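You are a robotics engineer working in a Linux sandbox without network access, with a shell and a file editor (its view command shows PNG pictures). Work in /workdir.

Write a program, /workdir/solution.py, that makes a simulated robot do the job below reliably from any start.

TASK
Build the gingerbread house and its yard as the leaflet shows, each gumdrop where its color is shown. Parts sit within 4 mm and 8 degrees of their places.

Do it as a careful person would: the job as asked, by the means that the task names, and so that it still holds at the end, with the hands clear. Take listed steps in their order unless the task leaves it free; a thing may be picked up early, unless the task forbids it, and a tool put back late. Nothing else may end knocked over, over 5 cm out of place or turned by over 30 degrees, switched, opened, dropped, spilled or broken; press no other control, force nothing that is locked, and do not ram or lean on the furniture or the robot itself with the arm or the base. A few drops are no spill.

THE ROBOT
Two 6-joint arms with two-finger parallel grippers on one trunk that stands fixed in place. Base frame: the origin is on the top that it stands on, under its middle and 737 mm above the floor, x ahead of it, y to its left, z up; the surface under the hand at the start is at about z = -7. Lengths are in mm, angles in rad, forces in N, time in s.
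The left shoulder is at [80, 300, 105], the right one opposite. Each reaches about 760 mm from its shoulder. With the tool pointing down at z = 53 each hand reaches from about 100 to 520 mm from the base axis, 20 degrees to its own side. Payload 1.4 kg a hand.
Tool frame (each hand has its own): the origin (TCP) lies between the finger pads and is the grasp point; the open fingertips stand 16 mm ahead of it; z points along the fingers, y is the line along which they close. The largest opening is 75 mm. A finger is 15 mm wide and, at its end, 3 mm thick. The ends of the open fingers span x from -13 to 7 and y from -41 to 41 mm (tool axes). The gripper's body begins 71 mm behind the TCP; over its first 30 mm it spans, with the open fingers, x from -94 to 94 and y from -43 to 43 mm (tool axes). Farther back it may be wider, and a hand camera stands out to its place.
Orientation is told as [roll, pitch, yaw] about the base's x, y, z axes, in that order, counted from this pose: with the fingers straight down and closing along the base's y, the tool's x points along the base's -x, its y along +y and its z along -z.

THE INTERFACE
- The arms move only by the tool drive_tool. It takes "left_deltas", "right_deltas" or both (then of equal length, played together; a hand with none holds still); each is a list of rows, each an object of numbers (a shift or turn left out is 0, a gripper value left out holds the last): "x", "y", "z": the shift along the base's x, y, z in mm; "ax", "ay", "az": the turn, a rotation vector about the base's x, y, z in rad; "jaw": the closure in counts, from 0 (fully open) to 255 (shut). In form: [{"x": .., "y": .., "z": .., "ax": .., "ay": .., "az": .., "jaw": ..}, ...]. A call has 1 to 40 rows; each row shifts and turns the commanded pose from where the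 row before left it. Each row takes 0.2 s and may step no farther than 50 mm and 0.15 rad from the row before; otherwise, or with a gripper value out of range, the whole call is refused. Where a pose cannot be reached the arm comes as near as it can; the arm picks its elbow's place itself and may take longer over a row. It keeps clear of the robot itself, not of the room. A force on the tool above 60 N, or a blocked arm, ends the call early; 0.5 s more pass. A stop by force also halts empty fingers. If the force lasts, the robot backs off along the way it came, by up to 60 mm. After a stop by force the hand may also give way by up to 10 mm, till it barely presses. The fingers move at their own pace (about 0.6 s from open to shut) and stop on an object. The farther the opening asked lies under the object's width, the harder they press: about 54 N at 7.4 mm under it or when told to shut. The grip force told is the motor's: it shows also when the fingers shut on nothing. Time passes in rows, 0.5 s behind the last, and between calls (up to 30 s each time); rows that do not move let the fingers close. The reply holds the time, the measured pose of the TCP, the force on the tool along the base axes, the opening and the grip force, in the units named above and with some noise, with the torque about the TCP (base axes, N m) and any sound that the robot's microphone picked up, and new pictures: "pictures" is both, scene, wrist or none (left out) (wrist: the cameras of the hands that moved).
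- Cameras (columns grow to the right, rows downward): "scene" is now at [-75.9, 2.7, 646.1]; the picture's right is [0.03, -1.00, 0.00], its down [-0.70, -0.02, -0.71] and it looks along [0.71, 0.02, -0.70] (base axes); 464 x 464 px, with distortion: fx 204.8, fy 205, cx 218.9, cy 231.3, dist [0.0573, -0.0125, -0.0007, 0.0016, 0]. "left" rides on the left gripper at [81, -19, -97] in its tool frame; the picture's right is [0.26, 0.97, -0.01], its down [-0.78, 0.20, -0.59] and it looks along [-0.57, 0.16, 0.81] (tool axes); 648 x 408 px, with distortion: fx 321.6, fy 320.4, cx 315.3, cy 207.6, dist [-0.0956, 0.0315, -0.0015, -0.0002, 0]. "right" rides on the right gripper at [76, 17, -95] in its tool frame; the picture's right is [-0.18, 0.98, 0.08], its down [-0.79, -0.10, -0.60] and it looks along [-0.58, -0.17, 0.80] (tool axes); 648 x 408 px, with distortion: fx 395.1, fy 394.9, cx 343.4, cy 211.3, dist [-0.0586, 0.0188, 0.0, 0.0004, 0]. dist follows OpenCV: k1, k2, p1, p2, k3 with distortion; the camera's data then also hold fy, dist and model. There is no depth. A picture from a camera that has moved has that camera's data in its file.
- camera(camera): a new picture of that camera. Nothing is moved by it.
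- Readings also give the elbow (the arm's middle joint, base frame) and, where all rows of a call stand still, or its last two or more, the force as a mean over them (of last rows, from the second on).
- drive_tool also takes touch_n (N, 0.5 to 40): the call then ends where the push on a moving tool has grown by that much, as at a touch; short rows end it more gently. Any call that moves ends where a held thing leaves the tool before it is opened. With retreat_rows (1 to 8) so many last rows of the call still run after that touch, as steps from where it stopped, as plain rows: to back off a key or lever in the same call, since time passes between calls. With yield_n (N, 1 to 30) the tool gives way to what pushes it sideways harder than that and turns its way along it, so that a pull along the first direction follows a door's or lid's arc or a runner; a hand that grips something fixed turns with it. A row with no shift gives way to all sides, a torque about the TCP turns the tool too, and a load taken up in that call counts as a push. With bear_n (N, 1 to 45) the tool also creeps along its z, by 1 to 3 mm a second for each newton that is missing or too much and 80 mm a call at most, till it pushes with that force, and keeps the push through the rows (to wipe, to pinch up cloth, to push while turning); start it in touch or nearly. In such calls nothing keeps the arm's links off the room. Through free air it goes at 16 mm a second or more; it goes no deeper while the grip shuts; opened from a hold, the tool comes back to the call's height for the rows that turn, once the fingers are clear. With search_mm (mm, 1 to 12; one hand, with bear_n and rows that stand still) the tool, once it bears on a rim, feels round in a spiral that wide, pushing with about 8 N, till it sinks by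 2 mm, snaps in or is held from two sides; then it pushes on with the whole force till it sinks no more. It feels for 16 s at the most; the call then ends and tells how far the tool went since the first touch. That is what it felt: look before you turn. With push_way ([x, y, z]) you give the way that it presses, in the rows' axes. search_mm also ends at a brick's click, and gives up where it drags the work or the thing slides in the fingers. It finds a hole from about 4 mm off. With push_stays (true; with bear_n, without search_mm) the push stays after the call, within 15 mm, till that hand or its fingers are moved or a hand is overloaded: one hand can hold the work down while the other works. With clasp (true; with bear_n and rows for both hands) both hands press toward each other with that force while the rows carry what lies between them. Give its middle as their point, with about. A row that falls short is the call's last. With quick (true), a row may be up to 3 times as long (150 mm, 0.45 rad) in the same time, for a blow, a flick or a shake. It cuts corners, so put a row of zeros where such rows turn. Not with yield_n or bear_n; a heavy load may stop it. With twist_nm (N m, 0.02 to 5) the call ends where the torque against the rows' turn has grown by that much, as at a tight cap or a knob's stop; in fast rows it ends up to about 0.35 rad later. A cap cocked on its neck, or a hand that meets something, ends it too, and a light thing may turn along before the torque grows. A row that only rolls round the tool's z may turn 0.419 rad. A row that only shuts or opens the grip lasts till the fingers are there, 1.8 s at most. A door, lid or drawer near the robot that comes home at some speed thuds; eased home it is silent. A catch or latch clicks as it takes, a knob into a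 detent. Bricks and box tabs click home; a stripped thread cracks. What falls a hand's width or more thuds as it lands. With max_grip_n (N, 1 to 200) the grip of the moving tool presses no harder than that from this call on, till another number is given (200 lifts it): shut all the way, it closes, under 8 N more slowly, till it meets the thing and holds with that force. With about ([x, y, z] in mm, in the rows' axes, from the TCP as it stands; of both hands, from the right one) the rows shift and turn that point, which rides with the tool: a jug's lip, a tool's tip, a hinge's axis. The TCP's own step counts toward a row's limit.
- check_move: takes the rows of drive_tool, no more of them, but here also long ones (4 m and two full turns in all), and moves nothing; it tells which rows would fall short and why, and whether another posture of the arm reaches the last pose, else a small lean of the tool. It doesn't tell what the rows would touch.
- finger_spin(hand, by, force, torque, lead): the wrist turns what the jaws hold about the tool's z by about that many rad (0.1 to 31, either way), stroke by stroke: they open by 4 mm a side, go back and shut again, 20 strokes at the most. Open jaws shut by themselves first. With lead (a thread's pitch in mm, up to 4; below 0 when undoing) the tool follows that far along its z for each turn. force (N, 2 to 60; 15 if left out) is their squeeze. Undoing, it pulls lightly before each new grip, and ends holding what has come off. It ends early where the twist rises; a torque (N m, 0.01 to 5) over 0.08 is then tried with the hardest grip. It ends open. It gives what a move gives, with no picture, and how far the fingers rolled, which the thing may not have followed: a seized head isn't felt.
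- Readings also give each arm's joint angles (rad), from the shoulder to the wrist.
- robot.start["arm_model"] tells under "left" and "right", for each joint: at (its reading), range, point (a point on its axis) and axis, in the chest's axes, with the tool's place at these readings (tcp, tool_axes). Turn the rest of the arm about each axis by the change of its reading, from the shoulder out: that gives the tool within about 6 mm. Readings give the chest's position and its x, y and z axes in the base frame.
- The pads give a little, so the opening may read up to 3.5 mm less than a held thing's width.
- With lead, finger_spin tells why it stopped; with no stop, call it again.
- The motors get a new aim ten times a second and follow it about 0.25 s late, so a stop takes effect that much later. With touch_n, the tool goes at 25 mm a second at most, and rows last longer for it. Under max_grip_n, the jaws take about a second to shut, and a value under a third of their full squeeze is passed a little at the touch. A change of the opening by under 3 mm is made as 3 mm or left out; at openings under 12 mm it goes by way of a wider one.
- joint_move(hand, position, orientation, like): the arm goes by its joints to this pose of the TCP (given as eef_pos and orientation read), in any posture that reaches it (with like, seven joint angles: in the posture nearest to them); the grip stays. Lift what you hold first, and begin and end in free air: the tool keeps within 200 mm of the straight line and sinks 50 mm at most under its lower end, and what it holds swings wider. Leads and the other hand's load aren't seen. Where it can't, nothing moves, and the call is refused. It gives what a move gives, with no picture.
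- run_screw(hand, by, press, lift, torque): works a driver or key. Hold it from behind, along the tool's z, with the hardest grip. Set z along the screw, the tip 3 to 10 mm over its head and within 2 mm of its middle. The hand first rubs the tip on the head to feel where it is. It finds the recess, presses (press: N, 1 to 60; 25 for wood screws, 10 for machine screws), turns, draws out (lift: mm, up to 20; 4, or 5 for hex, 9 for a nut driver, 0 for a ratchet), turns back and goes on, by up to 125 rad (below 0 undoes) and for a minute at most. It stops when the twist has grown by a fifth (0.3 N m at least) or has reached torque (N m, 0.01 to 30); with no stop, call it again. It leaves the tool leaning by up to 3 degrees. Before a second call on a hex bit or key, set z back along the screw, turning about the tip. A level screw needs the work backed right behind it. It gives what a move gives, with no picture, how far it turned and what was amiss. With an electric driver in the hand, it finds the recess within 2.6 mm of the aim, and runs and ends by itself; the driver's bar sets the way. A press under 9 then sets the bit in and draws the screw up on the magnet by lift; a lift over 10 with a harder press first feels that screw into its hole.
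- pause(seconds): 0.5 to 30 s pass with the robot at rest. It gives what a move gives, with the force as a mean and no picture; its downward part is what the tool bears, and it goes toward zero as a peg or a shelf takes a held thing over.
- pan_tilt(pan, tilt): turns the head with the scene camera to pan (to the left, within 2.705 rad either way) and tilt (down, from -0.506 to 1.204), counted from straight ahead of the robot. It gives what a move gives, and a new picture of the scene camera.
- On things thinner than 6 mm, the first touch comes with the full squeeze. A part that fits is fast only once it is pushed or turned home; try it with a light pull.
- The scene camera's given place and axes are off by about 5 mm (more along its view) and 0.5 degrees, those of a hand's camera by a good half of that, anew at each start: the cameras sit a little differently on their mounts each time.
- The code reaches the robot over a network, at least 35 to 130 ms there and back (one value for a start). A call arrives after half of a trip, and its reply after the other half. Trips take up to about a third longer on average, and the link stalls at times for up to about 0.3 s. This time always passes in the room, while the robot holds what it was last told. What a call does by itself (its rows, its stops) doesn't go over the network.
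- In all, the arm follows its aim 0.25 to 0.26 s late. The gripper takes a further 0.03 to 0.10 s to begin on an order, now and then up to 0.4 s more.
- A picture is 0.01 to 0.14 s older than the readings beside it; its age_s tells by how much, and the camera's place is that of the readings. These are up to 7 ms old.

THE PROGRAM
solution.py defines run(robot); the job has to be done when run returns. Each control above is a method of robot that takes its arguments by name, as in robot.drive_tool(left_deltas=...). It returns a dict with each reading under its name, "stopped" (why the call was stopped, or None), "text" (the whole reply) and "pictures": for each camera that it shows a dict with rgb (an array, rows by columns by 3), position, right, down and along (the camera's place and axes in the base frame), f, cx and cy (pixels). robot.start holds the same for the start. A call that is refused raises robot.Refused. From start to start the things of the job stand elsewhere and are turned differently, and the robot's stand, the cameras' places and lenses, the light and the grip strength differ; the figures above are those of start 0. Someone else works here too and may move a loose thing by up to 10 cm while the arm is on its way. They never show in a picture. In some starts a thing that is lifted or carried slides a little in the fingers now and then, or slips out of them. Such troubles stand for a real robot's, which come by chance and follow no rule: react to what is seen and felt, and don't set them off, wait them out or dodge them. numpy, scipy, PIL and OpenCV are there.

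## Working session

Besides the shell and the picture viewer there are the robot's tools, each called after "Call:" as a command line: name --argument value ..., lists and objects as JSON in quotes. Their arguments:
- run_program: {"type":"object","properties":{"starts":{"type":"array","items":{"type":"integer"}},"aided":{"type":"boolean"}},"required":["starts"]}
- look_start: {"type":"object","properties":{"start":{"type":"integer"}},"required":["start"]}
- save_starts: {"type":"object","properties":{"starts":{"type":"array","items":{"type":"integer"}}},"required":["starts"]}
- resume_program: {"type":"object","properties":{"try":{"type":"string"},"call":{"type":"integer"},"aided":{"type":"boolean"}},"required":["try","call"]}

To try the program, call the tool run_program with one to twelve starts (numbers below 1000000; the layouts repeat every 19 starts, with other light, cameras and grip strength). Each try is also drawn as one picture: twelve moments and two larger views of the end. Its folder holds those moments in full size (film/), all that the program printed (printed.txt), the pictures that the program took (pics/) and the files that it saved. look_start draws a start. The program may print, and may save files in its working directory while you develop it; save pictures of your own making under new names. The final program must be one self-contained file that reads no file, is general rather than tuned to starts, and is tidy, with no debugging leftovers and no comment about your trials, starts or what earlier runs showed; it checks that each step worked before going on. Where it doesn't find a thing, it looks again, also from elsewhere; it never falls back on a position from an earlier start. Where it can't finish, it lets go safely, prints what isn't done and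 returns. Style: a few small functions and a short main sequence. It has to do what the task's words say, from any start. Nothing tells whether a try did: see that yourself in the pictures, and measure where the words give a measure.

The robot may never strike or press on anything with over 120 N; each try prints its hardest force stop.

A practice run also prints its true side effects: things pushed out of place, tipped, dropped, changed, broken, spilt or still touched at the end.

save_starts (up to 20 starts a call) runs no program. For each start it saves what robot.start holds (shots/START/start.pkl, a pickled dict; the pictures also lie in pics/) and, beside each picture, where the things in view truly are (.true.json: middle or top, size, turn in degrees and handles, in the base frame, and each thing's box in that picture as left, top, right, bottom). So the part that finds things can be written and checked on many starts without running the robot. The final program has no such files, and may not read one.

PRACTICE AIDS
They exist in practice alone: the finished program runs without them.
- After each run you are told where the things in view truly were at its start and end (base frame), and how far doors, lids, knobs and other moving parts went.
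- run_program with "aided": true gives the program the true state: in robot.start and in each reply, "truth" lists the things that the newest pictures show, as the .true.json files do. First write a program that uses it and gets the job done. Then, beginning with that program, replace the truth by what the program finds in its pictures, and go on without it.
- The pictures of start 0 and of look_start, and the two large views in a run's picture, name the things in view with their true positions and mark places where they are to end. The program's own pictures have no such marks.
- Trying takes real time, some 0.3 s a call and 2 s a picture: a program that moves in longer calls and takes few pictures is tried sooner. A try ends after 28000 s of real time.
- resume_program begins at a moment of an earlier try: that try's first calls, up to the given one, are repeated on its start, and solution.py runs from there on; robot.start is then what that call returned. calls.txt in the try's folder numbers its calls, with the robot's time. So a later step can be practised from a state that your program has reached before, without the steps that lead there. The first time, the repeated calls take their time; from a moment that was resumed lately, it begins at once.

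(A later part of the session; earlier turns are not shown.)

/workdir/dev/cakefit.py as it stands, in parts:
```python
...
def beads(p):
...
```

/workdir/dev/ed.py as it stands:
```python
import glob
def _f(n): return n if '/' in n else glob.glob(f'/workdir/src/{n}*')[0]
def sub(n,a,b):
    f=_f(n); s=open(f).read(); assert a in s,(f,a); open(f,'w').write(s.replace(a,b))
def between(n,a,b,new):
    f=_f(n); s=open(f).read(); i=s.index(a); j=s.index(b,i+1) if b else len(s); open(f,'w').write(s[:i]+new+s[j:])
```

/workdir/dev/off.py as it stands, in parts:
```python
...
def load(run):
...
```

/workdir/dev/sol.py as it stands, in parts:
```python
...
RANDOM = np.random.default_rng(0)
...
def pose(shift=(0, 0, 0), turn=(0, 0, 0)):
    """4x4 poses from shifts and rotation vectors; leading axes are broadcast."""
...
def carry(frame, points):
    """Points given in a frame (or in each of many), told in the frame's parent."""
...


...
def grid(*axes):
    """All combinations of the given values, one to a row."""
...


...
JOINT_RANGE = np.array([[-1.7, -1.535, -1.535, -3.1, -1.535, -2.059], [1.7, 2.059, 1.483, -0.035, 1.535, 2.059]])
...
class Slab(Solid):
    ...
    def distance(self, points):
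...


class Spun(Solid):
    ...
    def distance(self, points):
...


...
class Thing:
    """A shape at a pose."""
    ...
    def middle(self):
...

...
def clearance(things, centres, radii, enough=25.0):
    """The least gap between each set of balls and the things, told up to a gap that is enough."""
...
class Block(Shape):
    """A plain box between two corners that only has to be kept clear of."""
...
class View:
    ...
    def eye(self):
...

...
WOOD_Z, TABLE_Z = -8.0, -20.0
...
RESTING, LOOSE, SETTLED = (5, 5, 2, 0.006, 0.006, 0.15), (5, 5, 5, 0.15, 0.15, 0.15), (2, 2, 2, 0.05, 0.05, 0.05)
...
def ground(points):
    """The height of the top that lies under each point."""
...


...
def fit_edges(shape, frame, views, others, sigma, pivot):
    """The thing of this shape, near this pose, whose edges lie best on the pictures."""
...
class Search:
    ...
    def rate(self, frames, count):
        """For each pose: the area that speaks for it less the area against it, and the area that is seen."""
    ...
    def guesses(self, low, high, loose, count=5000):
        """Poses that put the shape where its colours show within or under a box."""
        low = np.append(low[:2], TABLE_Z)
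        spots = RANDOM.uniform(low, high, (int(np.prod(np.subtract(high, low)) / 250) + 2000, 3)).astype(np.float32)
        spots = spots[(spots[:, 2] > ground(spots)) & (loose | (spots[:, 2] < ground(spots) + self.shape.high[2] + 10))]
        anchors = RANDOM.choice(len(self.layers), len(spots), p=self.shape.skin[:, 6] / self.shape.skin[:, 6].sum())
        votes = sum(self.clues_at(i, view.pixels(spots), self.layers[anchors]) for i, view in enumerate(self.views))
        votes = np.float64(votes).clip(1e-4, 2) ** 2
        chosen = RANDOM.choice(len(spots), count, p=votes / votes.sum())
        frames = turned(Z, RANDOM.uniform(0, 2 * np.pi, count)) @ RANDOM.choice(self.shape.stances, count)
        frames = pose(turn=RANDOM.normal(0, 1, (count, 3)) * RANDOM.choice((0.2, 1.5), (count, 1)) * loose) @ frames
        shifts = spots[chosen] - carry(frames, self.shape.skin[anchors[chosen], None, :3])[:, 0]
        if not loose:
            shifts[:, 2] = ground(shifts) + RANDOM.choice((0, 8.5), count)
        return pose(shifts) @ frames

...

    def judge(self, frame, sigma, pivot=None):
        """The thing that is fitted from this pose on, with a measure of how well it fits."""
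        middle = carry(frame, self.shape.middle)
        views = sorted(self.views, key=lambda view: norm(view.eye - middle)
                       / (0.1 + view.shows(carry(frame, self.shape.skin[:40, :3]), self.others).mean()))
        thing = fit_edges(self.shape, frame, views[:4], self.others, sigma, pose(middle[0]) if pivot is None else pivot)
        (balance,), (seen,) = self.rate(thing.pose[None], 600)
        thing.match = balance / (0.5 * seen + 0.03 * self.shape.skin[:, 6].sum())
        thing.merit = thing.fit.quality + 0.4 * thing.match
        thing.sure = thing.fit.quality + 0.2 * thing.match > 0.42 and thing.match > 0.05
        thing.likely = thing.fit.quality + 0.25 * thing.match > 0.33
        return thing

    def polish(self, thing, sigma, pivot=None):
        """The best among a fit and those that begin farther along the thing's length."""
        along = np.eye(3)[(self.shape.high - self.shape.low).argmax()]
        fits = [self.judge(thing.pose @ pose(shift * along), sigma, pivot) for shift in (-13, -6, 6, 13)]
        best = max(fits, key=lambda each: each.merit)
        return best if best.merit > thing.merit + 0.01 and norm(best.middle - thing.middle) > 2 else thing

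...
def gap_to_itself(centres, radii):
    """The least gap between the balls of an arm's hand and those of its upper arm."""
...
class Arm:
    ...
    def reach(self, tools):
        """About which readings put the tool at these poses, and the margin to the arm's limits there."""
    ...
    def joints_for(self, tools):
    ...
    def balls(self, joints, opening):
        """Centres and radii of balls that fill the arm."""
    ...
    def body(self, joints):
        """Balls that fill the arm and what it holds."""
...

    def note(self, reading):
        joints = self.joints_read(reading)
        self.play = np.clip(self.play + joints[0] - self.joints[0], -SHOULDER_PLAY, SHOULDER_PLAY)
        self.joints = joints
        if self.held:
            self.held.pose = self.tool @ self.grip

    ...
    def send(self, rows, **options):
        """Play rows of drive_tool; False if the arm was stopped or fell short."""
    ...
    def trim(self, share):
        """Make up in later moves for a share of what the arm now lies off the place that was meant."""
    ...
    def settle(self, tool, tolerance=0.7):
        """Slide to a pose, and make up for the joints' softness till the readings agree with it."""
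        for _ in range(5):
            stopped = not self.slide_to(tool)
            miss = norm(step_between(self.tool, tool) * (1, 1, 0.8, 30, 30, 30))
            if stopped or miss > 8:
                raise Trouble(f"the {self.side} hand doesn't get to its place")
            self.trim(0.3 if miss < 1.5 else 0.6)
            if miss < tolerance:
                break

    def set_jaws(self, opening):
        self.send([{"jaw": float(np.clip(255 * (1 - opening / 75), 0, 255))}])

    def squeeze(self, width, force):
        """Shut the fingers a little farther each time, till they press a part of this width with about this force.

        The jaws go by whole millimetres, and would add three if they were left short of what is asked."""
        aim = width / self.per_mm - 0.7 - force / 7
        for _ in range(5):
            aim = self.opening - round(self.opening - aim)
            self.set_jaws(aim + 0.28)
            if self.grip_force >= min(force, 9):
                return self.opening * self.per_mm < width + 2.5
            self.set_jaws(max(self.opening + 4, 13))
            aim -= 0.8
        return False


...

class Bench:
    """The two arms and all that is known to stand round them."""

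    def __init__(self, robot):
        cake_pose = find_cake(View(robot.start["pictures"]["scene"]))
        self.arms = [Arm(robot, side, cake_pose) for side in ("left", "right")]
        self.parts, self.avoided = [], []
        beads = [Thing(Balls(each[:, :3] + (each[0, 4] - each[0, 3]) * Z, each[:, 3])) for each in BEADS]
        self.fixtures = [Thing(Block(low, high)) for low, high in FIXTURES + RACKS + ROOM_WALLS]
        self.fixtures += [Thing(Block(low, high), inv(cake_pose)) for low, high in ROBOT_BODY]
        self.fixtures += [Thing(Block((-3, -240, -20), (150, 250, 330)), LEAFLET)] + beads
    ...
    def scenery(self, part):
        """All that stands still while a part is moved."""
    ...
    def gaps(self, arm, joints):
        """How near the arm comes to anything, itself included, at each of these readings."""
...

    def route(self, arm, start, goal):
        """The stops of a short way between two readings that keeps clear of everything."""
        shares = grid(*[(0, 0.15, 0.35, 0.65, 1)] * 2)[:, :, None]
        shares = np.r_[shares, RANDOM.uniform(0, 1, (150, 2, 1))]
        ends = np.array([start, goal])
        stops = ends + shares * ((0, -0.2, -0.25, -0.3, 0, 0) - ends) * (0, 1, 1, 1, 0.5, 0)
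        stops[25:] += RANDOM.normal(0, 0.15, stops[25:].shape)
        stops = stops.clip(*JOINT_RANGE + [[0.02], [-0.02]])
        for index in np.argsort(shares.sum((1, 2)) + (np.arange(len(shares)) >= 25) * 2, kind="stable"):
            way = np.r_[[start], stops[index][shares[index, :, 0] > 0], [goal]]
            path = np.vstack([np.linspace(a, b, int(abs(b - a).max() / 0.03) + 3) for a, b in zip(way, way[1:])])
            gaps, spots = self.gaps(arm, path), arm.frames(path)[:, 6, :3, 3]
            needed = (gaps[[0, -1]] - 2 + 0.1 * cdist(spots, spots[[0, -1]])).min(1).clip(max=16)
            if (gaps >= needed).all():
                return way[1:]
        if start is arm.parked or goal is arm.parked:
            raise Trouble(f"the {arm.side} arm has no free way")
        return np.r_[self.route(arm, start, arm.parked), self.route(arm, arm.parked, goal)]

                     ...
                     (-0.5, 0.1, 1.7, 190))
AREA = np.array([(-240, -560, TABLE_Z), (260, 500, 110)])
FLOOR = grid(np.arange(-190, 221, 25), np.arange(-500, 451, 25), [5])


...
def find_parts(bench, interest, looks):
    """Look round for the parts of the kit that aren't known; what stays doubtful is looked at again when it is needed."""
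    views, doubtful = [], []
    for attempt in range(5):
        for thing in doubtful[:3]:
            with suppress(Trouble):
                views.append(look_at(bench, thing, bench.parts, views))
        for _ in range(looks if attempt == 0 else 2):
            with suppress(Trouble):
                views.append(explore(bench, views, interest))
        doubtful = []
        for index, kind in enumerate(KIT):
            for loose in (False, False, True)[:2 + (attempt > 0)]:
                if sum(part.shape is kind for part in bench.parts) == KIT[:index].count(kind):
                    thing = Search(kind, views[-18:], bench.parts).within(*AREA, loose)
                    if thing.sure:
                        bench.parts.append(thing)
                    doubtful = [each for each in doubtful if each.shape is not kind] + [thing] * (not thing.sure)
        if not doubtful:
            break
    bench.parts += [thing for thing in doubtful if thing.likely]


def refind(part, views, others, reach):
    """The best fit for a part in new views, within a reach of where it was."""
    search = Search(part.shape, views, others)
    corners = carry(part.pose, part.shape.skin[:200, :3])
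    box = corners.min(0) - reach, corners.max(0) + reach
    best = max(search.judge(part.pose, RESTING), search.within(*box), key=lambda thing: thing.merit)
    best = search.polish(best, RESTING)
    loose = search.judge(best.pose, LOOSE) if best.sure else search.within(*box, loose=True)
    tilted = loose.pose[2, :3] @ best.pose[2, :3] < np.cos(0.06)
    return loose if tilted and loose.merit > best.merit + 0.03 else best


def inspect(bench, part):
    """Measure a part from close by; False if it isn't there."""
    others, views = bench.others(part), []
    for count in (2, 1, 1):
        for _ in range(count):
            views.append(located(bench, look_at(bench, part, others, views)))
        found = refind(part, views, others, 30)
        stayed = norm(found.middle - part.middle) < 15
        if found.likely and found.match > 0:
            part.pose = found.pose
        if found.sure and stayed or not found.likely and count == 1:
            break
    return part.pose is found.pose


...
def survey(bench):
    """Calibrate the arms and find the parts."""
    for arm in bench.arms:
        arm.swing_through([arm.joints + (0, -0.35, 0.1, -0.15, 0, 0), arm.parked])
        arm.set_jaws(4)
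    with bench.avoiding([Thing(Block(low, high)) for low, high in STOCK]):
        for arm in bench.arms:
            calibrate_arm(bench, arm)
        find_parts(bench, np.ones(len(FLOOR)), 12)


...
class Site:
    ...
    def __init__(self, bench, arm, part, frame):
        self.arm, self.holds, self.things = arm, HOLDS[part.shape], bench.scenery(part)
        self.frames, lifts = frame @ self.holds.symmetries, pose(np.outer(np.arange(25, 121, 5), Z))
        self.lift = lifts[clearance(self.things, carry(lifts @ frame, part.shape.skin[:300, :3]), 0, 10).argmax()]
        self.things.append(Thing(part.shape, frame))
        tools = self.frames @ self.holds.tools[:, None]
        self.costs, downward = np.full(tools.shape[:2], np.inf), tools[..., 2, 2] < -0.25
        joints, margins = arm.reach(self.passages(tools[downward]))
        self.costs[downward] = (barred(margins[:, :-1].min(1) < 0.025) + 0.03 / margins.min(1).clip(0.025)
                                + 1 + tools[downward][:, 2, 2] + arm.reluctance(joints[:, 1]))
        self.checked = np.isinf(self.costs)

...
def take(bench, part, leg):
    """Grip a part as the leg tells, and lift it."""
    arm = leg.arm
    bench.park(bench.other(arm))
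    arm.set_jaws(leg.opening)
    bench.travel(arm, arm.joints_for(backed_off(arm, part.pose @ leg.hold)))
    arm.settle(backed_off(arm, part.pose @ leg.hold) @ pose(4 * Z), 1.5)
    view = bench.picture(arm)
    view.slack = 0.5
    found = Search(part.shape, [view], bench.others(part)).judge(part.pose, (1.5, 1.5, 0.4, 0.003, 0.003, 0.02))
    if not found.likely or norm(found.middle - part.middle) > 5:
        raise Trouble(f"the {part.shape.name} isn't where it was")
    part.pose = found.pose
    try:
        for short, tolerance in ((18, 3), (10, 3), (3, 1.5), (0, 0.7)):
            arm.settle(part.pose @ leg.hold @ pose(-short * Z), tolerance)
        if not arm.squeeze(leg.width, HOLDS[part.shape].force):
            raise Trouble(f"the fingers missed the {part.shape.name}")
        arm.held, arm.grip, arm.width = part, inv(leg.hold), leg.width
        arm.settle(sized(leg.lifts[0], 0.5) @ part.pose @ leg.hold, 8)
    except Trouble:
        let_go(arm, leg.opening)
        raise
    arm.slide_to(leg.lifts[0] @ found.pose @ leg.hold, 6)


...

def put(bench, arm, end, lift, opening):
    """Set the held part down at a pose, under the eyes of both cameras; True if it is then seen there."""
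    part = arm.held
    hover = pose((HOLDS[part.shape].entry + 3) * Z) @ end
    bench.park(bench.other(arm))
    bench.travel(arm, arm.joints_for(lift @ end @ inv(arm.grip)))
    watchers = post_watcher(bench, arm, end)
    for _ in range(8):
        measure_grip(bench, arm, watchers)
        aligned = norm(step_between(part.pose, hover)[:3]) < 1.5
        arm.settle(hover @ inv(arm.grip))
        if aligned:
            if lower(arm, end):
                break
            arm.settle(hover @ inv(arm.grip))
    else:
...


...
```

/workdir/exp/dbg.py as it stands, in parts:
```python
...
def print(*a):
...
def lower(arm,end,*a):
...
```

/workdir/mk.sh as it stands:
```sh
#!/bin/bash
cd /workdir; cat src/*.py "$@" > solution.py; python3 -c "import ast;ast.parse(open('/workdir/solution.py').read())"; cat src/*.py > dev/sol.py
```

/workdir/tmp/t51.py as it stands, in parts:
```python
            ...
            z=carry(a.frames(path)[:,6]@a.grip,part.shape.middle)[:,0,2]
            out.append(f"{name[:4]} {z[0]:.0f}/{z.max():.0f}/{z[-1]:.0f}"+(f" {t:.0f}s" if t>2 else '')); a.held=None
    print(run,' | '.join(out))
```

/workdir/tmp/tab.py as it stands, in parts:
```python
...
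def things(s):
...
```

```bash
cd /workdir && grep -E "INSPECT (pumpkin|purple)|FOUND|Trying" runs/031_start53/log.txt | cut -c1-120; grep -h "INSPECT chimney" runs/030_start{22,48,43}/log.txt | cut -c1-120; cat src/20_view.py
```

```text
[107] FOUND 16 pictures 42 purple gumdrop [  70.1 -441.4   -8.4]
[431] FOUND 17 pictures 124 chimney [ 170.1 -166.3   10.7]
[708] INSPECT pumpkin [ 140.2 -390.2    6. ] moved 1.2 tilt 0 q0.53 m0.50
[723] Trying again: the pumpkin slipped out of the fingers.
[749] INSPECT pumpkin [ 210.4 -371.6  245.4] moved 83.4 tilt 5 q0.14 m0.00
[751] INSPECT pumpkin [ 165.3 -426.8  292.4] moved 3.5 tilt 31 q0.12 m-0.02
[765] FOUND 17 pictures 218 pumpkin [ 120.5 -526.2  120.2]
[772] INSPECT pumpkin [  77.5 -614.8    1.3] moved 154.4 tilt 0 q0.16 m0.00
[775] INSPECT pumpkin [ 174.8 -539.   136.7] moved 58.1 tilt 83 q0.20 m0.25
[789] FOUND 17 pictures 228 pumpkin [ 187.6 -537.6   90. ]
[796] INSPECT pumpkin [ 234.7 -555.7  108.9] moved 53.9 tilt 15 q0.28 m0.39
[799] INSPECT pumpkin [ 234.6 -555.8  109.5] moved 0.6 tilt 15 q0.24 m0.39
[802] INSPECT pumpkin [ 239.  -623.5    1.3] moved 127.6 tilt 0 q0.21 m0.00
[816] FOUND 17 pictures 239 pumpkin [-119.3  -56.6   24.6]
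[855] FOUND 17 pictures 255 pumpkin [-6.8 46.9 68.3]
[862] INSPECT pumpkin [-2.7 43.6 63.9] moved 6.8 tilt 115 q0.25 m0.00
[865] INSPECT pumpkin [20.  11.7 74.2] moved 44.6 tilt 133 q0.32 m0.00
[903] FOUND 17 pictures 274 pumpkin [72.4 32.6 81.5]
[911] INSPECT pumpkin [74.2 24.8 85. ] moved 8.7 tilt 41 q0.36 m0.00
[914] INSPECT pumpkin [71.9 31.5 81.2] moved 1.3 tilt 41 q0.30 m0.00
[952] FOUND 16 pictures 293 chimney [ 29.4  -0.4 114.1]
[970] FOUND 17 pictures 300 pumpkin [  40.5 -420.4   11.7]
[976] INSPECT pumpkin [  72.8 -367.7   19.4] moved 62.2 tilt 0 q0.27 m-0.11
[978] INSPECT pumpkin [  84.5 -456.7  -35.9] moved 74.3 tilt 112 q0.23 m0.25
[997] FOUND 17 pictures 313 pumpkin [-37.6 -61.8  13.7]
[1037] FOUND 16 pictures 329 chimney [ 29.4  -0.4 114.1]
[1055] FOUND 17 pictures 336 pumpkin [  46.2 -419.3    3.1]
[1061] INSPECT pumpkin [ 114.2 -426.1   17.5] moved 69.8 tilt 0 q0.27 m0.16
[1063] INSPECT pumpkin [ 115.1 -423.2   21. ] moved 71.3 tilt 24 q0.41 m0.17
[1065] INSPECT pumpkin [ 157.7 -459.8   55.8] moved 66.0 tilt 19 q0.55 m0.49
[1070] Trying again: the pumpkin isn't where it was.
[1088] INSPECT pumpkin [ 252.1 -420.4   -3.7] moved 118.4 tilt 0 q0.53 m0.49
[1090] INSPECT pumpkin [ 252.2 -420.8   -4. ] moved 0.5 tilt 0 q0.56 m0.39
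[1284] Trying again: the fingers missed the yellow gumdrop.
[1315] Trying again: the yellow gumdrop isn't where it was.
[1381] Trying again: the yellow gumdrop isn't where it was.
[1402] FOUND 17 pictures 431 yellow gumdrop [-174.7   76.   -16.1]
[1450] Trying again: no hand can take the yellow gumdrop to its place.
[1517] INSPECT purple gumdrop [  69.2 -441.6   -8.3] moved 0.9 tilt 0 q0.65 m0.79
[1533] Trying again: the purple gumdrop slipped out of the fingers.
[1570] INSPECT purple gumdrop [  69.4 -170.4  138.5] moved 46.8 tilt 85 q0.20 m0.00
[1572] INSPECT purple gumdrop [  12.6 -243.2    2. ] moved 134.7 tilt 92 q0.75 m0.77
[1574] INSPECT purple gumdrop [  11.3 -242.8    0.1] moved 2.3 tilt 92 q0.66 m0.79
[1617] INSPECT purple gumdrop [161.4 -60.3   1.2] moved 12.1 tilt 0 q0.56 m0.66
[1686] FOUND 17 pictures 516 yellow gumdrop [-81.6  20.3   6.7]
[1701] Trying again: the yellow gumdrop isn't where it was.
[368] INSPECT chimney [-103.5 -385.2   13.8] moved 1.4 tilt 0 q0.42 m0.48
[408] INSPECT chimney [-195.8  -20.   -10. ] moved 7.6 tilt 88 q0.54 m0.58
[375] INSPECT chimney [  41.8 -403.7   13.3] moved 0.5 tilt 0 q0.39 m0.22
[403] INSPECT chimney [ 149.  -276.6   13.8] moved 0.9 tilt 0 q0.52 m0.54
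# ---------------------------------------------------------------- pictures

# The usual tone of each colour, and how far it spreads.
PALETTE = {GINGER: ((0.61, 4.0, 4.35), (0.12, 0.32, 0.6)), WHITE: ((0.4, 2.9, 6.3), (2.3, 0.35, 0.55)),
           RED: ((0.1, 4.8, 4.35), (0.17, 0.45, 0.5)), YELLOW: ((1.36, 4.9, 4.5), (0.08, 0.38, 0.55)),
           GREEN: ((2.2, 4.6, 3.85), (0.26, 0.5, 0.65)), PURPLE: ((-0.87, 4.15, 4.2), (0.25, 0.45, 0.65)),
           ORANGE: ((0.64, 5.05, 5.0), (0.11, 0.37, 0.75)), CHOCOLATE: ((0.64, 3.65, 4.0), (0.14, 0.28, 0.3)),
           WAFER: ((1.02, 4.5, 4.15), (0.07, 0.2, 0.6))}


def ramp(values, zero, one):
    return ((values - zero) / (one - zero)).clip(0, 1)


def tones_of(log):
    """Hue and the logarithms of chroma and brightness, from the logarithms of red, green and blue."""
    red, green, blue = np.moveaxis(np.exp(log), -1, 0)
    chroma = (red - green + 1j * (green - blue)) * np.complex64(np.exp(-1j))
    return np.stack([np.angle(chroma) + 1, np.log(abs(chroma) + 8), np.log(np.maximum.reduce([red, green, blue]))], -1)


def likeness(tones, usual, spread):
    return np.exp(5 - (tones - np.float32(usual)) ** 2 @ (0.5 / np.float32(spread) ** 2))


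class View:
    """A picture, freed of its lens's distortion, with its camera's pose, which may be off by so many pixels of slack."""

    def __init__(self, picture):
        axes = Rotation.from_matrix(np.transpose([picture["right"], picture["down"], picture["along"]]))
        self.pose = self.reading = pose(picture["position"], axes.as_rotvec())
        self.lens = np.array([[picture["f"], 0, picture["cx"]], [0, picture.get("fy", picture["f"]), picture["cy"]], Z])
        size, distortion = picture["rgb"].shape[1::-1], np.array(picture.get("dist", np.zeros(5)), float)
        source = cv2.initUndistortRectifyMap(self.lens, distortion, None, self.lens, size, cv2.CV_32FC2)[0]
        self.rgb = cv2.remap(picture["rgb"], source, None, cv2.INTER_CUBIC, borderMode=cv2.BORDER_REPLICATE)
        self.log = np.log(cv2.GaussianBlur(np.float32(self.rgb), (0, 0), 0.7) + 10)
        self.free = np.pad(np.float32(((source > 0) & (source < size)).all(2))[3:-3, 3:-3], 3)
        self.cast, self.backdrop, self.slack = np.zeros(3), None, 1.8

    @cached_property
    def colours(self):
        """For each colour of the kit, how well each pixel matches it, from 0 to 1."""
        tones, (wood, top) = tones_of(self.log - np.float32(self.cast)), self.backdrop
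        bare = 1 + likeness(tones, wood, (0.04, 0.11, 0.2)) + likeness(tones, top, (0.4, 0.12, 0.4))
        tones[..., 0] -= 0.4 * (wood[0] - 1)
        found = {colour: 1 - bare / (bare + likeness(tones, *tone)) for colour, tone in PALETTE.items()}
        iced = cv2.morphologyEx(np.maximum(found[GINGER], found[GREEN]), cv2.MORPH_CLOSE, np.ones((7, 7)))
        return {**found, GINGER: np.maximum(found[GINGER], 0.9 * iced * (1 - found[GREEN])),
                PIPING: np.maximum(iced, 0.5 * found[WHITE]),
                WHITE: found[WHITE] * (1 - 0.6 * cv2.blur(found[WHITE], (121, 121)))}

    @cached_property
    def over_table(self):
        rays = grid(*map(np.arange, self.free.shape), [1])[:, [1, 0, 2]] @ inv(self.lens).T @ self.pose[:3, :3].T
        met = self.eye + rays * ((self.eye[2] - TABLE_Z) / (-rays[:, 2:]).clip(1e-3))
        leaflet = (met[:, 0] > 205) & (abs(met[:, 1]) < 230)
        return np.float32((abs(met[:, :2]) < (300, 600)).all(1) & ~leaflet).reshape(self.free.shape)

    @property
    def eye(self):
        return self.pose[:3, 3]

    def pixels(self, points, frame=np.eye(4)):
        """Where points that are given in a frame (or in each of many) show."""
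        matrix = (self.lens @ (inv(self.pose) @ frame)[..., :3, :]).astype(points.dtype)
        seen = matrix[..., :3] @ np.swapaxes(points, -1, -2) + matrix[..., 3:]
        return np.swapaxes(seen[..., :2, :] / np.maximum(seen[..., 2:, :], 1e-3), -1, -2)

    def slopes(self, points, pivot):
        """How the points' pixels move with each of the six small motions of the pivot frame."""
        steps = np.diag([1e-2] * 3 + [1e-4] * 3)
        moved = self.pixels(points, pivot @ pose(steps[:, :3], steps[:, 3:]) @ inv(pivot))
        return np.moveaxis(moved - self.pixels(points), 0, -1) / steps.diagonal()

    def cover(self, corners):
        """Mark the picture as hidden behind a convex body."""
        corners = corners[(corners - self.eye) @ self.pose[:3, 2] > 8]
        if len(corners):
            outline = cv2.convexHull(np.int32(self.pixels(corners).round()))
            cv2.fillConvexPoly(self.free, outline, 0)
            cv2.polylines(self.free, [outline], True, 0, 7)

    def unexplained(self, things):
        """The mask of the pixels that look at the work area and show neither a hand nor one of the things."""
        mask = self.free * self.over_table
        for thing in things:
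            depth = (thing.middle - self.eye) @ self.pose[:3, 2]
            columns, rows = np.int32(self.pixels(thing.shape.skin[:, :3], thing.pose).clip(0, np.subtract(mask.shape[::-1], 1))).T
            dots, size = np.zeros(mask.shape, np.uint8), int(2 * self.lens[0, 0] / max(depth, 60)) * 2 + 1
            dots[rows, columns] = self.free[rows, columns]
            mask[cv2.dilate(dots, np.ones((size, size))) > 0] = 0
        return mask

    def shows(self, points, things=()):
        """Whether each point is in the picture, and hidden neither by a hand nor by one of the things."""
        shown = sample(self.free, self.pixels(points)) > 0.99
        for thing in things:
            shown[shown] = ~thing.hides(points[shown], self.eye)
        return shown
```

```bash
cd /workdir && python3 tmp/tr.py 031_start53 right 1170 1180; echo; python3 tmp/tr.py 031_start53 right 1264 1276; grep -h "grip .* w1[456]\." runs/03[01]*/log.txt | awk '{$1="";$2="";$3="";printf "%s |",$0}'; grep -n "def clearance" -A14 src/*.py; grep -n "def cheapest" -A16 src/*.py
```

```text
1170 camera {'camera': 'right'} []
1171 camera {'camera': 'left'} []
1172 2756.2 [ 319.  -339.5  280.1] [0.8 0.8 0.9] 25.6 0.1 
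1173 2759.8 [ 319.  -339.5  280.1] [0.7 0.  0.9] 25.6 0.1 
1174 camera {'camera': 'left'} []
1175 2767.3 [ 319.  -339.5  280.1] [-0.4  0.7 -0.4] 25.6 0.0 
1176 camera {'camera': 'left'} []
1177 2774.2 [ 319.  -339.5  280.1] [-0.2 -0.4  1.3] 25.6 0.1 
1178 camera {'camera': 'left'} []
1179 2779.7 [ 319.  -339.5  280.1] [0.5 0.5 0.5] 25.6 0.0 
1180 2788.4 [ 319.  -339.5  280.1] [ 1.  -0.5 -1.3] 25.6 0.0 

1264 camera {'camera': 'right'} []
1265 2985.3 [ 144.2 -379.8   32.3] [-0.2 -0.6  0. ] 25.8 0.0 
1266 2986.5 [ 145.2 -377.9   24.3] [ 0.   0.7 -0.1] 25.8 0.1 
1267 2987.6 [ 149.3 -375.9   18.4] [ 0.9 -0.9  0.8] 25.8 0.0 
1268 2988.6 [ 149.8 -375.9   16.6] [-0.2 -0.4  0.4] 25.8 0.0 
1269 2989.7 [ 149.5 -376.3   16.5] [0.  0.6 1.9] 25.8 0.1 
1270 2990.7 [ 149.7 -376.4   16.4] [ 0.7 -0.5  3.1] 25.8 0.1 
1271 2991.8 [ 149.8 -376.    16.3] [-0.4 -0.3  5.7] 25.8 0.1 
1272 2992.8 [ 149.9 -376.3   16.2] [-0.2 -0.1  7.7] 25.6 0.0 
1273 2994.3 [ 150.1 -377.    15. ] [ 0.2 -0.2 -0.1] 14.4 0.1 stopped in row 1 (right hand): the held thing left the tool;
1274 2995.2 [ 149.9 -375.7   15.6] [0.5 0.4 2. ] 18.4 0.0 
1275 2996.2 [ 150.3 -376.8   15.3] [ 0.9  0.3 -0.7] 13.4 0.0 
1276 2997.3 [ 150.4 -376.5   15.4] [-1.1  0.2  3. ] 17.2 0.1 
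   w16.0 15.1/2.3 |   w16.0 15.1/0.0 14.3/0.8 13.4/1.6 12.9/3.1 |   w16.0 15.5/2.6 |   w16.0 15.0/2.3 |   w16.0 15.3/1.7 14.8/3.0 |   w16.0 15.1/2.4 |   w15.1 14.4/4.3 |   w15.1 14.8/2.2 |   w15.1 14.4/3.3 |   w15.1 14.6/1.7 14.4/3.6 |   w15.1 14.8/1.4 14.2/3.1 |   w15.9 15.5/1.5 15.2/3.3 |   w15.9 15.5/1.6 15.2/3.7 |   w15.9 15.5/1.5 15.2/4.4 |   w15.9 15.9/2.5 |   w15.9 15.2/1.8 14.8/4.0 |   w15.9 15.2/2.2 |   w15.9 15.5/2.1 |   w15.1 15.0/1.5 14.6/2.5 |   w15.1 14.8/1.8 14.4/3.1 |   w15.1 14.8/2.0 |   w15.1 14.8/0.9 14.4/2.2 |   w15.1 14.6/1.1 14.2/2.6 |   w15.4 14.4/3.4 |   w15.4 14.8/2.7 |   w15.4 14.4/3.3 |   w15.4 14.8/2.0 |   w15.4 14.8/0.5 14.4/3.0 |   w15.6 15.2/0.2 14.6/2.2 |   w15.6 14.4/1.7 12.4/4.7 |   w15.6 14.8/2.2 |   w15.6 14.4/0.1 13.4/0.0 12.4/0.1 11.2/0.1 10.4/0.5 |   w15.6 14.2/0.1 13.0/0.1 11.8/0.0 10.6/0.4 9.6/3.3 |   w15.6 14.8/1.9 14.4/2.9 |   w15.6 14.4/1.0 14.0/2.4 |   w15.6 14.8/1.3 14.4/2.4 |   w15.6 15.2/1.0 14.8/3.6 |   w15.6 15.0/1.1 14.4/2.7 |   w15.6 15.2/1.2 14.4/2.1 |   w15.4 14.6/3.0 |   w15.4 15.0/1.5 14.6/3.5 |   w15.4 14.6/2.4 |   w15.4 15.0/2.2 |   w15.4 15.0/1.1 14.6/3.0 |   w15.4 15.0/1.5 14.3/3.1 |src/15_shape.py:165:def clearance(things, centres, radii, enough=25.0):
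src/15_shape.py-166-    """The least gap between each set of balls and the things, told up to a gap that is enough."""
src/15_shape.py-167-    sets = centres.reshape((-1,) + centres.shape[-2:])
src/15_shape.py-168-    radii, gaps = np.broadcast_to(radii, sets.shape[1]), np.full(len(sets), float(enough))
src/15_shape.py-169-    middles = sets.mean(0)
src/15_shape.py-170-    reaches = norm(sets - middles, axis=2).max(0) + radii + enough
src/15_shape.py-171-    for thing in things:
src/15_shape.py-172-        balls = np.flatnonzero(thing.shape.beyond(carry(inv(thing.pose), middles)) < reaches)
src/15_shape.py-173-        local = carry(inv(thing.pose), sets[:, balls].reshape(-1, 3)).reshape(len(sets), -1, 3)
src/15_shape.py-174-        rows, columns = np.nonzero(thing.shape.beyond(local) < radii[balls] + gaps[:, None].clip(0))
src/15_shape.py-175-        if len(rows):
src/15_shape.py-176-            np.minimum.at(gaps, rows, thing.shape.distance(local[rows, columns]) - radii[balls[columns]])
src/15_shape.py-177-    return gaps.reshape(centres.shape[:-2])
src/15_shape.py-178-
src/15_shape.py-179-
src/10_geom.py:74:def cheapest(costs, surcharge):
src/10_geom.py-75-    """Index and value of the least cost plus surcharge; the surcharge is reckoned only where it can matter."""
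src/10_geom.py-76-    order, best, least = np.argsort(costs), None, np.inf
src/10_geom.py-77-    for chunk in np.array_split(order, len(order) // 48 + 1):
src/10_geom.py-78-        chunk = chunk[costs[chunk] < least]
src/10_geom.py-79-        if not len(chunk):
src/10_geom.py-80-            break
src/10_geom.py-81-        totals = costs[chunk] + surcharge(chunk)
src/10_geom.py-82-        if totals.min() < least:
src/10_geom.py-83-            best, least = chunk[totals.argmin()], totals.min()
src/10_geom.py-84-    return best, least
src/10_geom.py-85-
src/10_geom.py-86-
src/10_geom.py-87-def barred(condition):
src/10_geom.py-88-    return np.where(condition, np.inf, 0.0)
src/10_geom.py-89-
src/10_geom.py-90-
```

```bash
cd /workdir && PYTHONPATH=dev python3 - <<'E'
from ed import *
# fingertips free before closing
sub('50','''    def set_jaws(self, opening):''','''    def relieve(self):
        """Rise till the fingertips bear on nothing; else they would stick there and then snap shut."""
        for _ in range(6):
            self.send([{}] * 4)
            if self.reply[self.side + "_wrist_force"][2] < 1.2:
                break
            self.trimmed[2] -= 1.5
            self.send([{"z": 1.5}])

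    def set_jaws(self, opening):''')
sub('50','''            if self.grip_force >= min(force, 9):''','''            if self.grip_force >= min(force - 0.7, 9):''')
sub('50','''            self.trim(0.3 if miss < 1.5 else 0.6)
            if miss < tolerance:
                break''','''            self.trim(0.3 if miss < 1.5 else 0.6)
            if miss < tolerance or self.upthrust > 3:
                break''')
sub('50','''self.reply[self.side + "_wrist_force"][2] < 1.2''','''self.upthrust < 1.2''')
sub('50','''    def note(self, reading):''','''    @property
    def upthrust(self):
        return self.reply[self.side + "_wrist_force"][2]

    def note(self, reading):''')
sub('80','''        if not arm.squeeze(leg.width''','''        arm.relieve()
        if not arm.squeeze(leg.width''')
# local ground
sub('70','''        self.things.append(Thing(part.shape, frame))
''','''        base = carry(frame, part.shape.edges[:, :3])[:, 2].min()
        if base < ground(frame[:3, 3]) + 6:
            self.things.append(Thing(Block((-25, -25, -20), (25, 25, 0)), pose((*frame[:2, 3], base))))
        self.things.append(Thing(part.shape, frame))
''')
E
python3 - <<'E'
import pickle
D=pickle.load(open('/workdir/runs/031_start53/shots.pkl','rb'))
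print(D[5][1272][3]['text'][:900]); print([k for k in D[5][1271][3]])
E
grep -rn "mean" runs/0*/printed.txt | head -3
```

```text
time: 2994.3
left_eef_pos: [319.5, 338.6, 281.9]
left_orientation: [0.006, -0.654, 0.15]
left_wrist_force: [0.1, 0.4, -0.3]
left_mean force: [0.07, -0.3, -0.16]
left_ft_torque: [0.01, 0.03, -0.01]
left_opening: 25.4
left_grip_force: 0.0
left_joint angles: [-0.143, -0.298, 0.0, 1.511, 1.274, 1.58, 0.005]
left_elbow: [2.9, 292.0, 356.9]
right_eef_pos: [150.1, -377.0, 15.0]
right_orientation: [0.272, -0.22, -0.038]
right_wrist_force: [0.2, -0.2, -0.1]
right_mean force: [-0.09, -0.94, 5.32]
right_ft_torque: [-0.03, 0.03, -0.01]
right_opening: 14.4
right_grip_force: 0.1
right_joint angles: [-0.902, -0.356, 0.0, 2.564, 1.005, 1.23, -0.908]
right_elbow: [15.0, -243.0, 351.9]
right joints allow a turn about the tool's z of: [0.0, -1.047]
chest position: [0.0, -0.1, 104.9]
chest axes: [[1.0, 0.0, 0.0], [0.0, 1.0, 0.0], [0.0, 0.0, 1.0]]
head pan, tilt: [-0.038, 1.058]
stopped in row 1 (right hand)
['stopped', 'text', 'time', 'left_eef_pos', 'left_orientation', 'left_wrist_force', 'left_ft_torque', 'left_opening', 'left_grip_force', 'left_joint angles', 'left_elbow', 'right_eef_pos', 'right_orientation', 'right_wrist_force', 'right_ft_torque', 'right_opening', 'right_grip_force', 'right_joint angles', 'right_elbow', "right joints allow a turn about the tool's z of", 'chest position', 'chest axes', 'head pan, tilt']
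runs/021_start39/printed.txt:1:z 6 dt 1.0 step [0.3 0.2 6. ] mean [396.2 262.6 141.2]
runs/021_start39/printed.txt:5:z 6 yield dt 1.0 step [-0.  -0.2  5.8] mean [396.1 262.7 142.5]
runs/021_start39/printed.txt:9:z 6 yield nostill dt 0.8 step [-0.5  0.   5.6] mean [396.3 262.6 142.2]
```

```bash
cd /workdir && python3 - <<'E'
import pickle,glob,numpy as np
np.set_printoptions(precision=2,suppress=True)
for f in sorted(glob.glob('runs/03[01]*/shots.pkl')):
    TR=pickle.load(open(f,'rb'))[5]; A=[];C=[]
    for n in range(1,len(TR)):
        r=TR[n][3]
        if 'right_mean force' in r and TR[n][1].startswith('take'):
            for s in('left','right'):
                if r[s+'_eef_pos'][2]>150: A.append(r[s+'_mean force'][2])
                elif TR[n-1][0]=='drive_tool' and r[s+'_opening']<TR[n-1][3][s+'_opening']-5: C.append(r[s+'_mean force'][2])
    print(f[5:16],len(A),np.mean(A).round(2),np.std(A).round(2),np.max(A),np.sort(C)[-5:])
E
```

```text
030_start22 60 0.0 0.45 1.0 [0.58 0.65 0.84 0.93 2.34]
030_start43 55 -0.1 0.4 0.61 [0.47 0.49 0.83 0.95 1.11]
030_start48 71 -0.11 0.34 0.56 [0.67 1.01 1.7  2.24 4.73]
030_start50 21 -0.24 0.4 0.47 [0.19 0.3  0.35 0.59 0.65]
031_start43 58 -0.13 0.35 0.6 [0.63 0.64 0.68 0.92 1.36]
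031_start50 46 -0.09 0.46 0.77 [0.35 0.39 0.59 0.63 0.84]
031_start53 99 -0.09 0.3 1.01 [0.71 1.05 1.14 2.05 5.32]
031_start6/ 52 -0.17 0.35 0.54 [0.51 0.52 0.8  0.9  1.16]
```

```bash
cd /workdir && PYTHONPATH=dev python3 - <<'E'
from ed import *
sub('50','''    @property
    def upthrust(self):
        return self.reply[self.side + "_wrist_force"][2]

''','')
sub('50','''self.upthrust < 1.2''','''self.reply[self.side + "_mean force"][2] < 1.2''')
sub('50','''self.upthrust > 3''','''self.reply[self.side + "_wrist_force"][2] > 3''')
# routes
between('60','''    def route(self, arm, start, goal):''','''            path = np.vstack([np.linspace(a, b''','''    def route(self, arm, start, goal):
        """The stops of a short way between two readings that keeps clear of everything."""
        for stops in detours(arm, start, goal):
            way = np.r_[[start], stops, [goal]]
''')
sub('60','''.min(1).clip(max=16)''','''.min(1).clip(max=20 if arm.held else 16)''')
sub('60','''

class Bench:''','''
LOW_DETOURS = sorted(grid((0, -50, -100, -160), [0], (0, 20, 45, 75, 110, 150)), key=lambda shift: shift[2] - shift[0] / 5)


def detours(arm, start, goal):
    """Stops between two readings: none, then those that take a load low round the work, then ever higher ones."""
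    ends = np.array([start, goal])
    yield ends[:0]
    for shift, shares in itertools.product(LOW_DETOURS[1:] if arm.held else (), ((0, 1), (0.2, 0.7), (0.5, 0.85))):
        tools = pose(shift) @ arm.frames(start + np.outer(shares, goal - start))[:, 6]
        if arm.reach(tools)[1].min() > 0.04:
            yield arm.joints_for(tools)
    for shares, scatter in ((grid(*[(0, 0.15, 0.35, 0.65, 1)] * 2)[1:], 0), (RANDOM.uniform(0, 1, (150, 2)), 0.15)):
        for share in sorted(shares, key=sum):
            stops = ends + share[:, None] * ((0, -0.2, -0.25, -0.3, 0, 0) - ends) * (0, 1, 1, 1, 0.5, 0)
            yield RANDOM.normal(stops, scatter).clip(*JOINT_RANGE + [[0.02], [-0.02]])[share > 0]


class Bench:''')
# resting check
sub('45','''    def judge(self, frame, sigma, pivot=None):
        """The thing that is fitted from this pose on, with a measure of how well it fits."""''','''    def rests(self, frame):
        """Whether the shape, at this pose, neither floats nor is sunk in the ground."""
        skin = carry(frame, self.shape.skin[:400, :3])
        return -6 < min((skin[:, 2] - ground(skin)).min(), clearance(self.others, skin, 0) + 8) < 13

    def judge(self, frame, sigma, pads=None):
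        """The thing that is fitted from this pose on, with measures of how well it fits; it may hang between pads."""''')
between('45','''        thing = fit_edges(self.shape, frame, views[:4]''','''        along = np.eye(3)''','''        thing = fit_edges(self.shape, frame, views[:4], self.others, sigma, pose(middle[0]) if pads is None else pads)
        (balance,), (seen,) = self.rate(thing.pose[None], 600)
        quality = thing.fit.quality - (pads is None and not self.rests(thing.pose))
        thing.match = balance / (0.5 * seen + 0.03 * self.shape.skin[:, 6].sum())
        thing.merit = quality + 0.4 * thing.match
        thing.sure = quality + 0.2 * thing.match > 0.42 and thing.match > 0.05
        thing.likely = quality + 0.25 * thing.match > 0.33
        thing.recognised = thing.likely and (thing.match > 0.05 or quality > 0.45)
        return thing

    def polish(self, thing):
        """The best among a fit and those that begin farther along the thing's length."""
''')
sub('45','''pose(shift * along), sigma, pivot)''','''pose(shift * along), RESTING)''')
sub('65','search.polish(best, RESTING)','search.polish(best)')
sub('65','if found.likely and found.match > 0:','if found.recognised:')
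sub('65','for thing in doubtful if thing.likely]','for thing in doubtful if thing.recognised]')
sub('45','''        spots = spots[(spots[:, 2] > ground(spots)) & (loose | (spots[:, 2] < ground(spots) + self.shape.high[2] + 10))]
''','''        heights = spots[:, 2] - ground(spots)
        borne = heights < self.shape.high[2] + 10
        if loose:
            borne |= np.minimum(heights, clearance(self.others, spots[:, None], 0, 60)) < min(max(self.shape.high - self.shape.low), 50)
        spots = spots[borne & (heights > 0)]
''')
sub('65','''AREA = np.array([(-240, -560, TABLE_Z), (260, 500, 110)])
FLOOR = grid(np.arange(-190, 221, 25), np.arange(-500, 451, 25), [5])
''','''AREA = np.array([(-290, -600, TABLE_Z), (300, 530, 110)])
FLOOR = grid(np.arange(-240, 271, 25), np.arange(-575, 501, 25), [5])
FLOOR = FLOOR[(FLOOR[:, 0] < 220) | (abs(FLOOR[:, 1]) > 240)]
NEAR_BOARD = np.where((abs(FLOOR - (10, -25, 0)) <= (200, 475, 5)).all(1), 1, 0.1)
''')
sub('65','np.ones(len(FLOOR))','NEAR_BOARD'); sub('90','np.ones(len(FLOOR))','NEAR_BOARD')
sub('65','''def inspect(bench, part):
    """Measure a part from close by; False if it isn't there."""
    others, views = bench.others(part), []
''','''def fallen(bench, part):
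    """Where a part that was lost in the air has likely come down."""
    frames = pose(np.outer(np.arange(0, 600, 4), -Z)) @ part.pose
    index = (clearance(bench.scenery(part), carry(frames, part.shape.skin[:400, :3]), 0) < 6).argmax()
    return frames[index]


def inspect(bench, part):
    """Measure a part from close by; False if it isn't there."""
    others, views, part.pose = bench.others(part), [], fallen(bench, part)
''')
# release height
sub('80','''def put(bench, arm, end, lift, opening):''','''def off_beads(bench, arm, end, opening):
    """The end, raised by as much as the fingers need to open clear of the icing beads."""
    ends = pose(np.outer(np.arange(0, 3.1, 0.5), Z)) @ end
    joints = arm.joints_for(ends @ inv(arm.grip))[:, None].repeat(4, 1)
    return ends[clearance(bench.cake, *arm.balls(joints, np.linspace(arm.opening, opening, 4)), 3.5).min(1).argmax()]


def put(bench, arm, end, lift, opening):''')
sub('80','''            if lower(arm, end):''','''            if lower(arm, off_beads(bench, arm, end, opening)):''')
E
./mk.sh exp/dbg.py; OMP_NUM_THREADS=1 python3 tmp/t51.py 031_start{43,53,50} 030_start{22,48}; cat tmp/bm.sh; grep -n "detours" src/*
```

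```text
031_start43 gabl 105/105/79 | gabl 99/139/78 | wall 48/199/118 | wall 47/121/121 | roof 35/152/109 | roof 36/127/107 | ridg 29/146/126 | chim 38/160/140 | fenc 33/60/40 | fenc 31/88/40 | tree 51/60/59 | tree 47/313/57 2s | pump 32/49/38 | red  29/85/37 | gree 16/75/14 | gree 14/77/34 | yell 26/142/30 | purp 32/115/37 | tree 58/60/60 | tree 59/59/59
031_start53 gabl 70/97/77 | gabl 69/205/78 | wall 46/185/117 | wall 50/122/122 | roof 36/156/107 | roof 36/128/108 | ridg 31/148/128 | chim 36/160/140 | fenc 32/59/41 | fenc 32/120/42 | tree 50/80/60 | tree 50/102/39 | tree 39/172/62 | pump 20/54/38 | red  15/325/33 3s | red  26/125/34 | gree 25/122/34 | yell 14/206/17 | yell 8/36/16 | yell 13/54/34 | purp 24/46/30 | purp 24/238/35 3s | yell 32/35/35
031_start50 gabl 71/99/79 | gabl 71/205/80 | wall 49/183/122 | wall 47/122/122 | roof 35/160/105 | roof 33/123/103 | ridg 29/147/127 | chim 38/160/140 | fenc 33/62/42 | fenc 35/117/41 | tree 53/80/60 | tree 52/117/40 | tree 40/134/59 | pump 30/42/37 | red  28/219/33 | gree 14/46/28 | gree 25/215/34 7s | yell 27/86/33 | purp 26/109/36
030_start22 gabl 69/102/77 | gabl 66/129/80 | wall 46/172/121 | wall 52/124/124 | roof 36/154/107 | roof 35/106/106 | ridg 30/146/126 | chim 37/138/138 | chim 14/185/140 | fenc 33/62/42 | fenc 31/88/41 | tree 51/65/61 | tree 47/205/59 2s | pump 29/56/37 | red  29/281/35 5s | gree 12/183/11 5s | gree 13/304/31 7s | gree 26/192/34 4s | yell 27/59/35 | purp 26/93/32
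030_start48 gabl 69/101/79 | gabl 67/151/77 | wall 47/185/117 | wall 47/122/122 | roof 33/155/108 | roof 35/107/106 | ridg 29/146/126 | chim 37/159/139 | fenc 31/59/39 | fenc 31/87/41 | tree 53/80/60 | tree 49/89/53 | tree 53/142/60 | pump 31/63/38 | red  27/104/33 | gree 27/110/34 | yell 14/198/15 | yell 14/14/13 | yell 11/233/33 4s | yell 27/203/34 | purp 26/81/36
export OMP_NUM_THREADS=1; python3 tmp/ref.py 1 015_start{39,40,42,43} 016_start{45,48,49,50,51} 018_start56 > tmp/o1 2>&1 & python3 tmp/ref.py 1 016_start{52,53,54,56} 013_start{0,22,6,9,36,8} > tmp/o2 2>&1; wait; cat tmp/o1 tmp/o2 | cut -c5-250
src/60_bench.py:16:def detours(arm, start, goal):
src/60_bench.py:78:        for stops in detours(arm, start, goal):
src/70_plan.py:125:    detours = [(stage @ lean, stage, None, 0) for stage in spots[:30] if part.shape is not CHIMNEY]
src/70_plan.py:127:        detours += [(stage @ stance, stage @ stance, stage @ lean if lean[2, 3] else None, 3) for stage in spots[:20]]
src/70_plan.py:130:    for tried, (down, rest, onward, extra) in enumerate(detours):
```

```bash
cd /workdir && python3 - <<'E'
s=open('tmp/t51.py').read()
s=s.replace("            out.append(","""            if z.max()>150 and name[:4] in('red ','gree','yell','purp','tree'):
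                print(name,a.side,a.frames(j0)[6][:3,3].round(),a.frames(j1)[6][:3,3].round(),j0,j1); res=[]
                for shift,shares in itertools.product(LOW_DETOURS[1:],((0, 1), (0.2, 0.7), (0.5, 0.85))):
                    tools = pose(shift) @ a.frames(j0 + np.outer(shares, j1-j0))[:, 6]
                    if a.reach(tools)[1].min()<=.04: continue
                    w=np.r_[[j0],a.joints_for(tools),[j1]]; p=np.vstack([np.linspace(p,q,20) for p,q in zip(w,w[1:])])
                    g=B.gaps(a,p); sp=a.frames(p)[:,6,:3,3]; nd=(g[[0,-1]]-2+.1*cdist(sp,sp[[0,-1]])).min(1).clip(max=20); k=(g-nd).argmin()
                    c,r=a.body(p[k]); th=B.scenery(part); d=[(t.shape.distance(carry(inv(t.pose),c[3:]))-r[3:]) for t in th]; i=np.argmin([x.min() for x in d])
                    res.append((round((g-nd).min(),1),shift,shares,int(k),g[k].round(),getattr(th[i].shape,'name',i),int(d[i].argmin()+3),gap_to_itself(c,r).round()))
                print('  ',len(res),*sorted(res,key=lambda r:-r[0])[0])
            out.append(""").replace("    print(run,","    if 0: print(run,")
open('tmp/t52.py','w').write(s)
E
OMP_NUM_THREADS=1 python3 tmp/t52.py 031_start{43,50} 030_start22
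```

```text
tree right [-42. 355.  62.] [  30. -111.   72.] [ 1.18  1.09 -1.04 -0.96  0.19  0.13] [ 0.2   0.21  0.28 -0.71  0.87  1.33]
   48 -4.0 [-160.    0.  150.] (0.5, 0.85) 55 11.0 roof 317 214.0
red gumdrop right [  41. -396.   41.] [-59.  21.  45.] [-0.76 -0.43  0.99 -0.96  0.83  1.1 ] [ 1.42  0.51 -0.03 -0.27 -0.82 -1.82]
   25 -18.4 [-50.   0.  45.] (0.5, 0.85) 48 -3.0 ridge 89 188.0
green gumdrop right [161. -39.  42.] [-52. -17.  51.] [ 0.38  0.48  0.12 -0.81  0.52 -1.94] [ 1.42  0.52  0.01 -0.29 -0.43  1.11]
   28 -30.1 [-160.    0.   75.] (0.2, 0.7) 10 -10.0 roof 162 219.0
tree right [-79. 369.  68.] [  29. -107.   80.] [ 1.18  0.82 -0.57 -1.11  0.43  0.36] [-0.07 -0.08  0.55 -0.53  0.9   1.55]
   53 -0.1 [  0.   0. 110.] (0.5, 0.85) 54 17.0 roof 229 150.0
red gumdrop right [-112. -354.   44.] [-50.  18.  50.] [-0.34 -0.42  1.02 -0.6  -0.51  1.49] [ 1.3  -0.08  0.75 -0.82 -0.47  1.79]
   29 -7.1 [-50.   0.  75.] (0.5, 0.85) 45 10.0 roof 112 111.0
green gumdrop right [-144. -281.   26.] [-176.  -14.   25.] [-1.03 -0.34  0.89 -0.25  0.32  1.83] [ 1.41 -0.32  0.84 -0.74 -0.31 -1.08]
   14 -26.0 [ 0.  0. 75.] (0.5, 0.85) 24 -6.0 roof 15 -6.0
green gumdrop right [-169.  -17.   24.] [150.  -3.  43.] [ 1.42 -0.66  1.09 -0.95 -0.37 -1.12] [ 0.12  0.39  0.3  -1.03  0.61 -1.65]
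   33 -6.2 [  0.   0. 110.] (0, 1) 23 14.0 28 34 130.0
green gumdrop right [160.  -6.  40.] [-51. -19.  49.] [ 0.18  0.6  -0.15 -0.51  0.38 -1.62] [ 1.17  0.02  0.57 -0.56 -0.3   1.36]
   43 -25.5 [-50.   0. 110.] (0.2, 0.7) 12 -6.0 ridge 126 191.0
```

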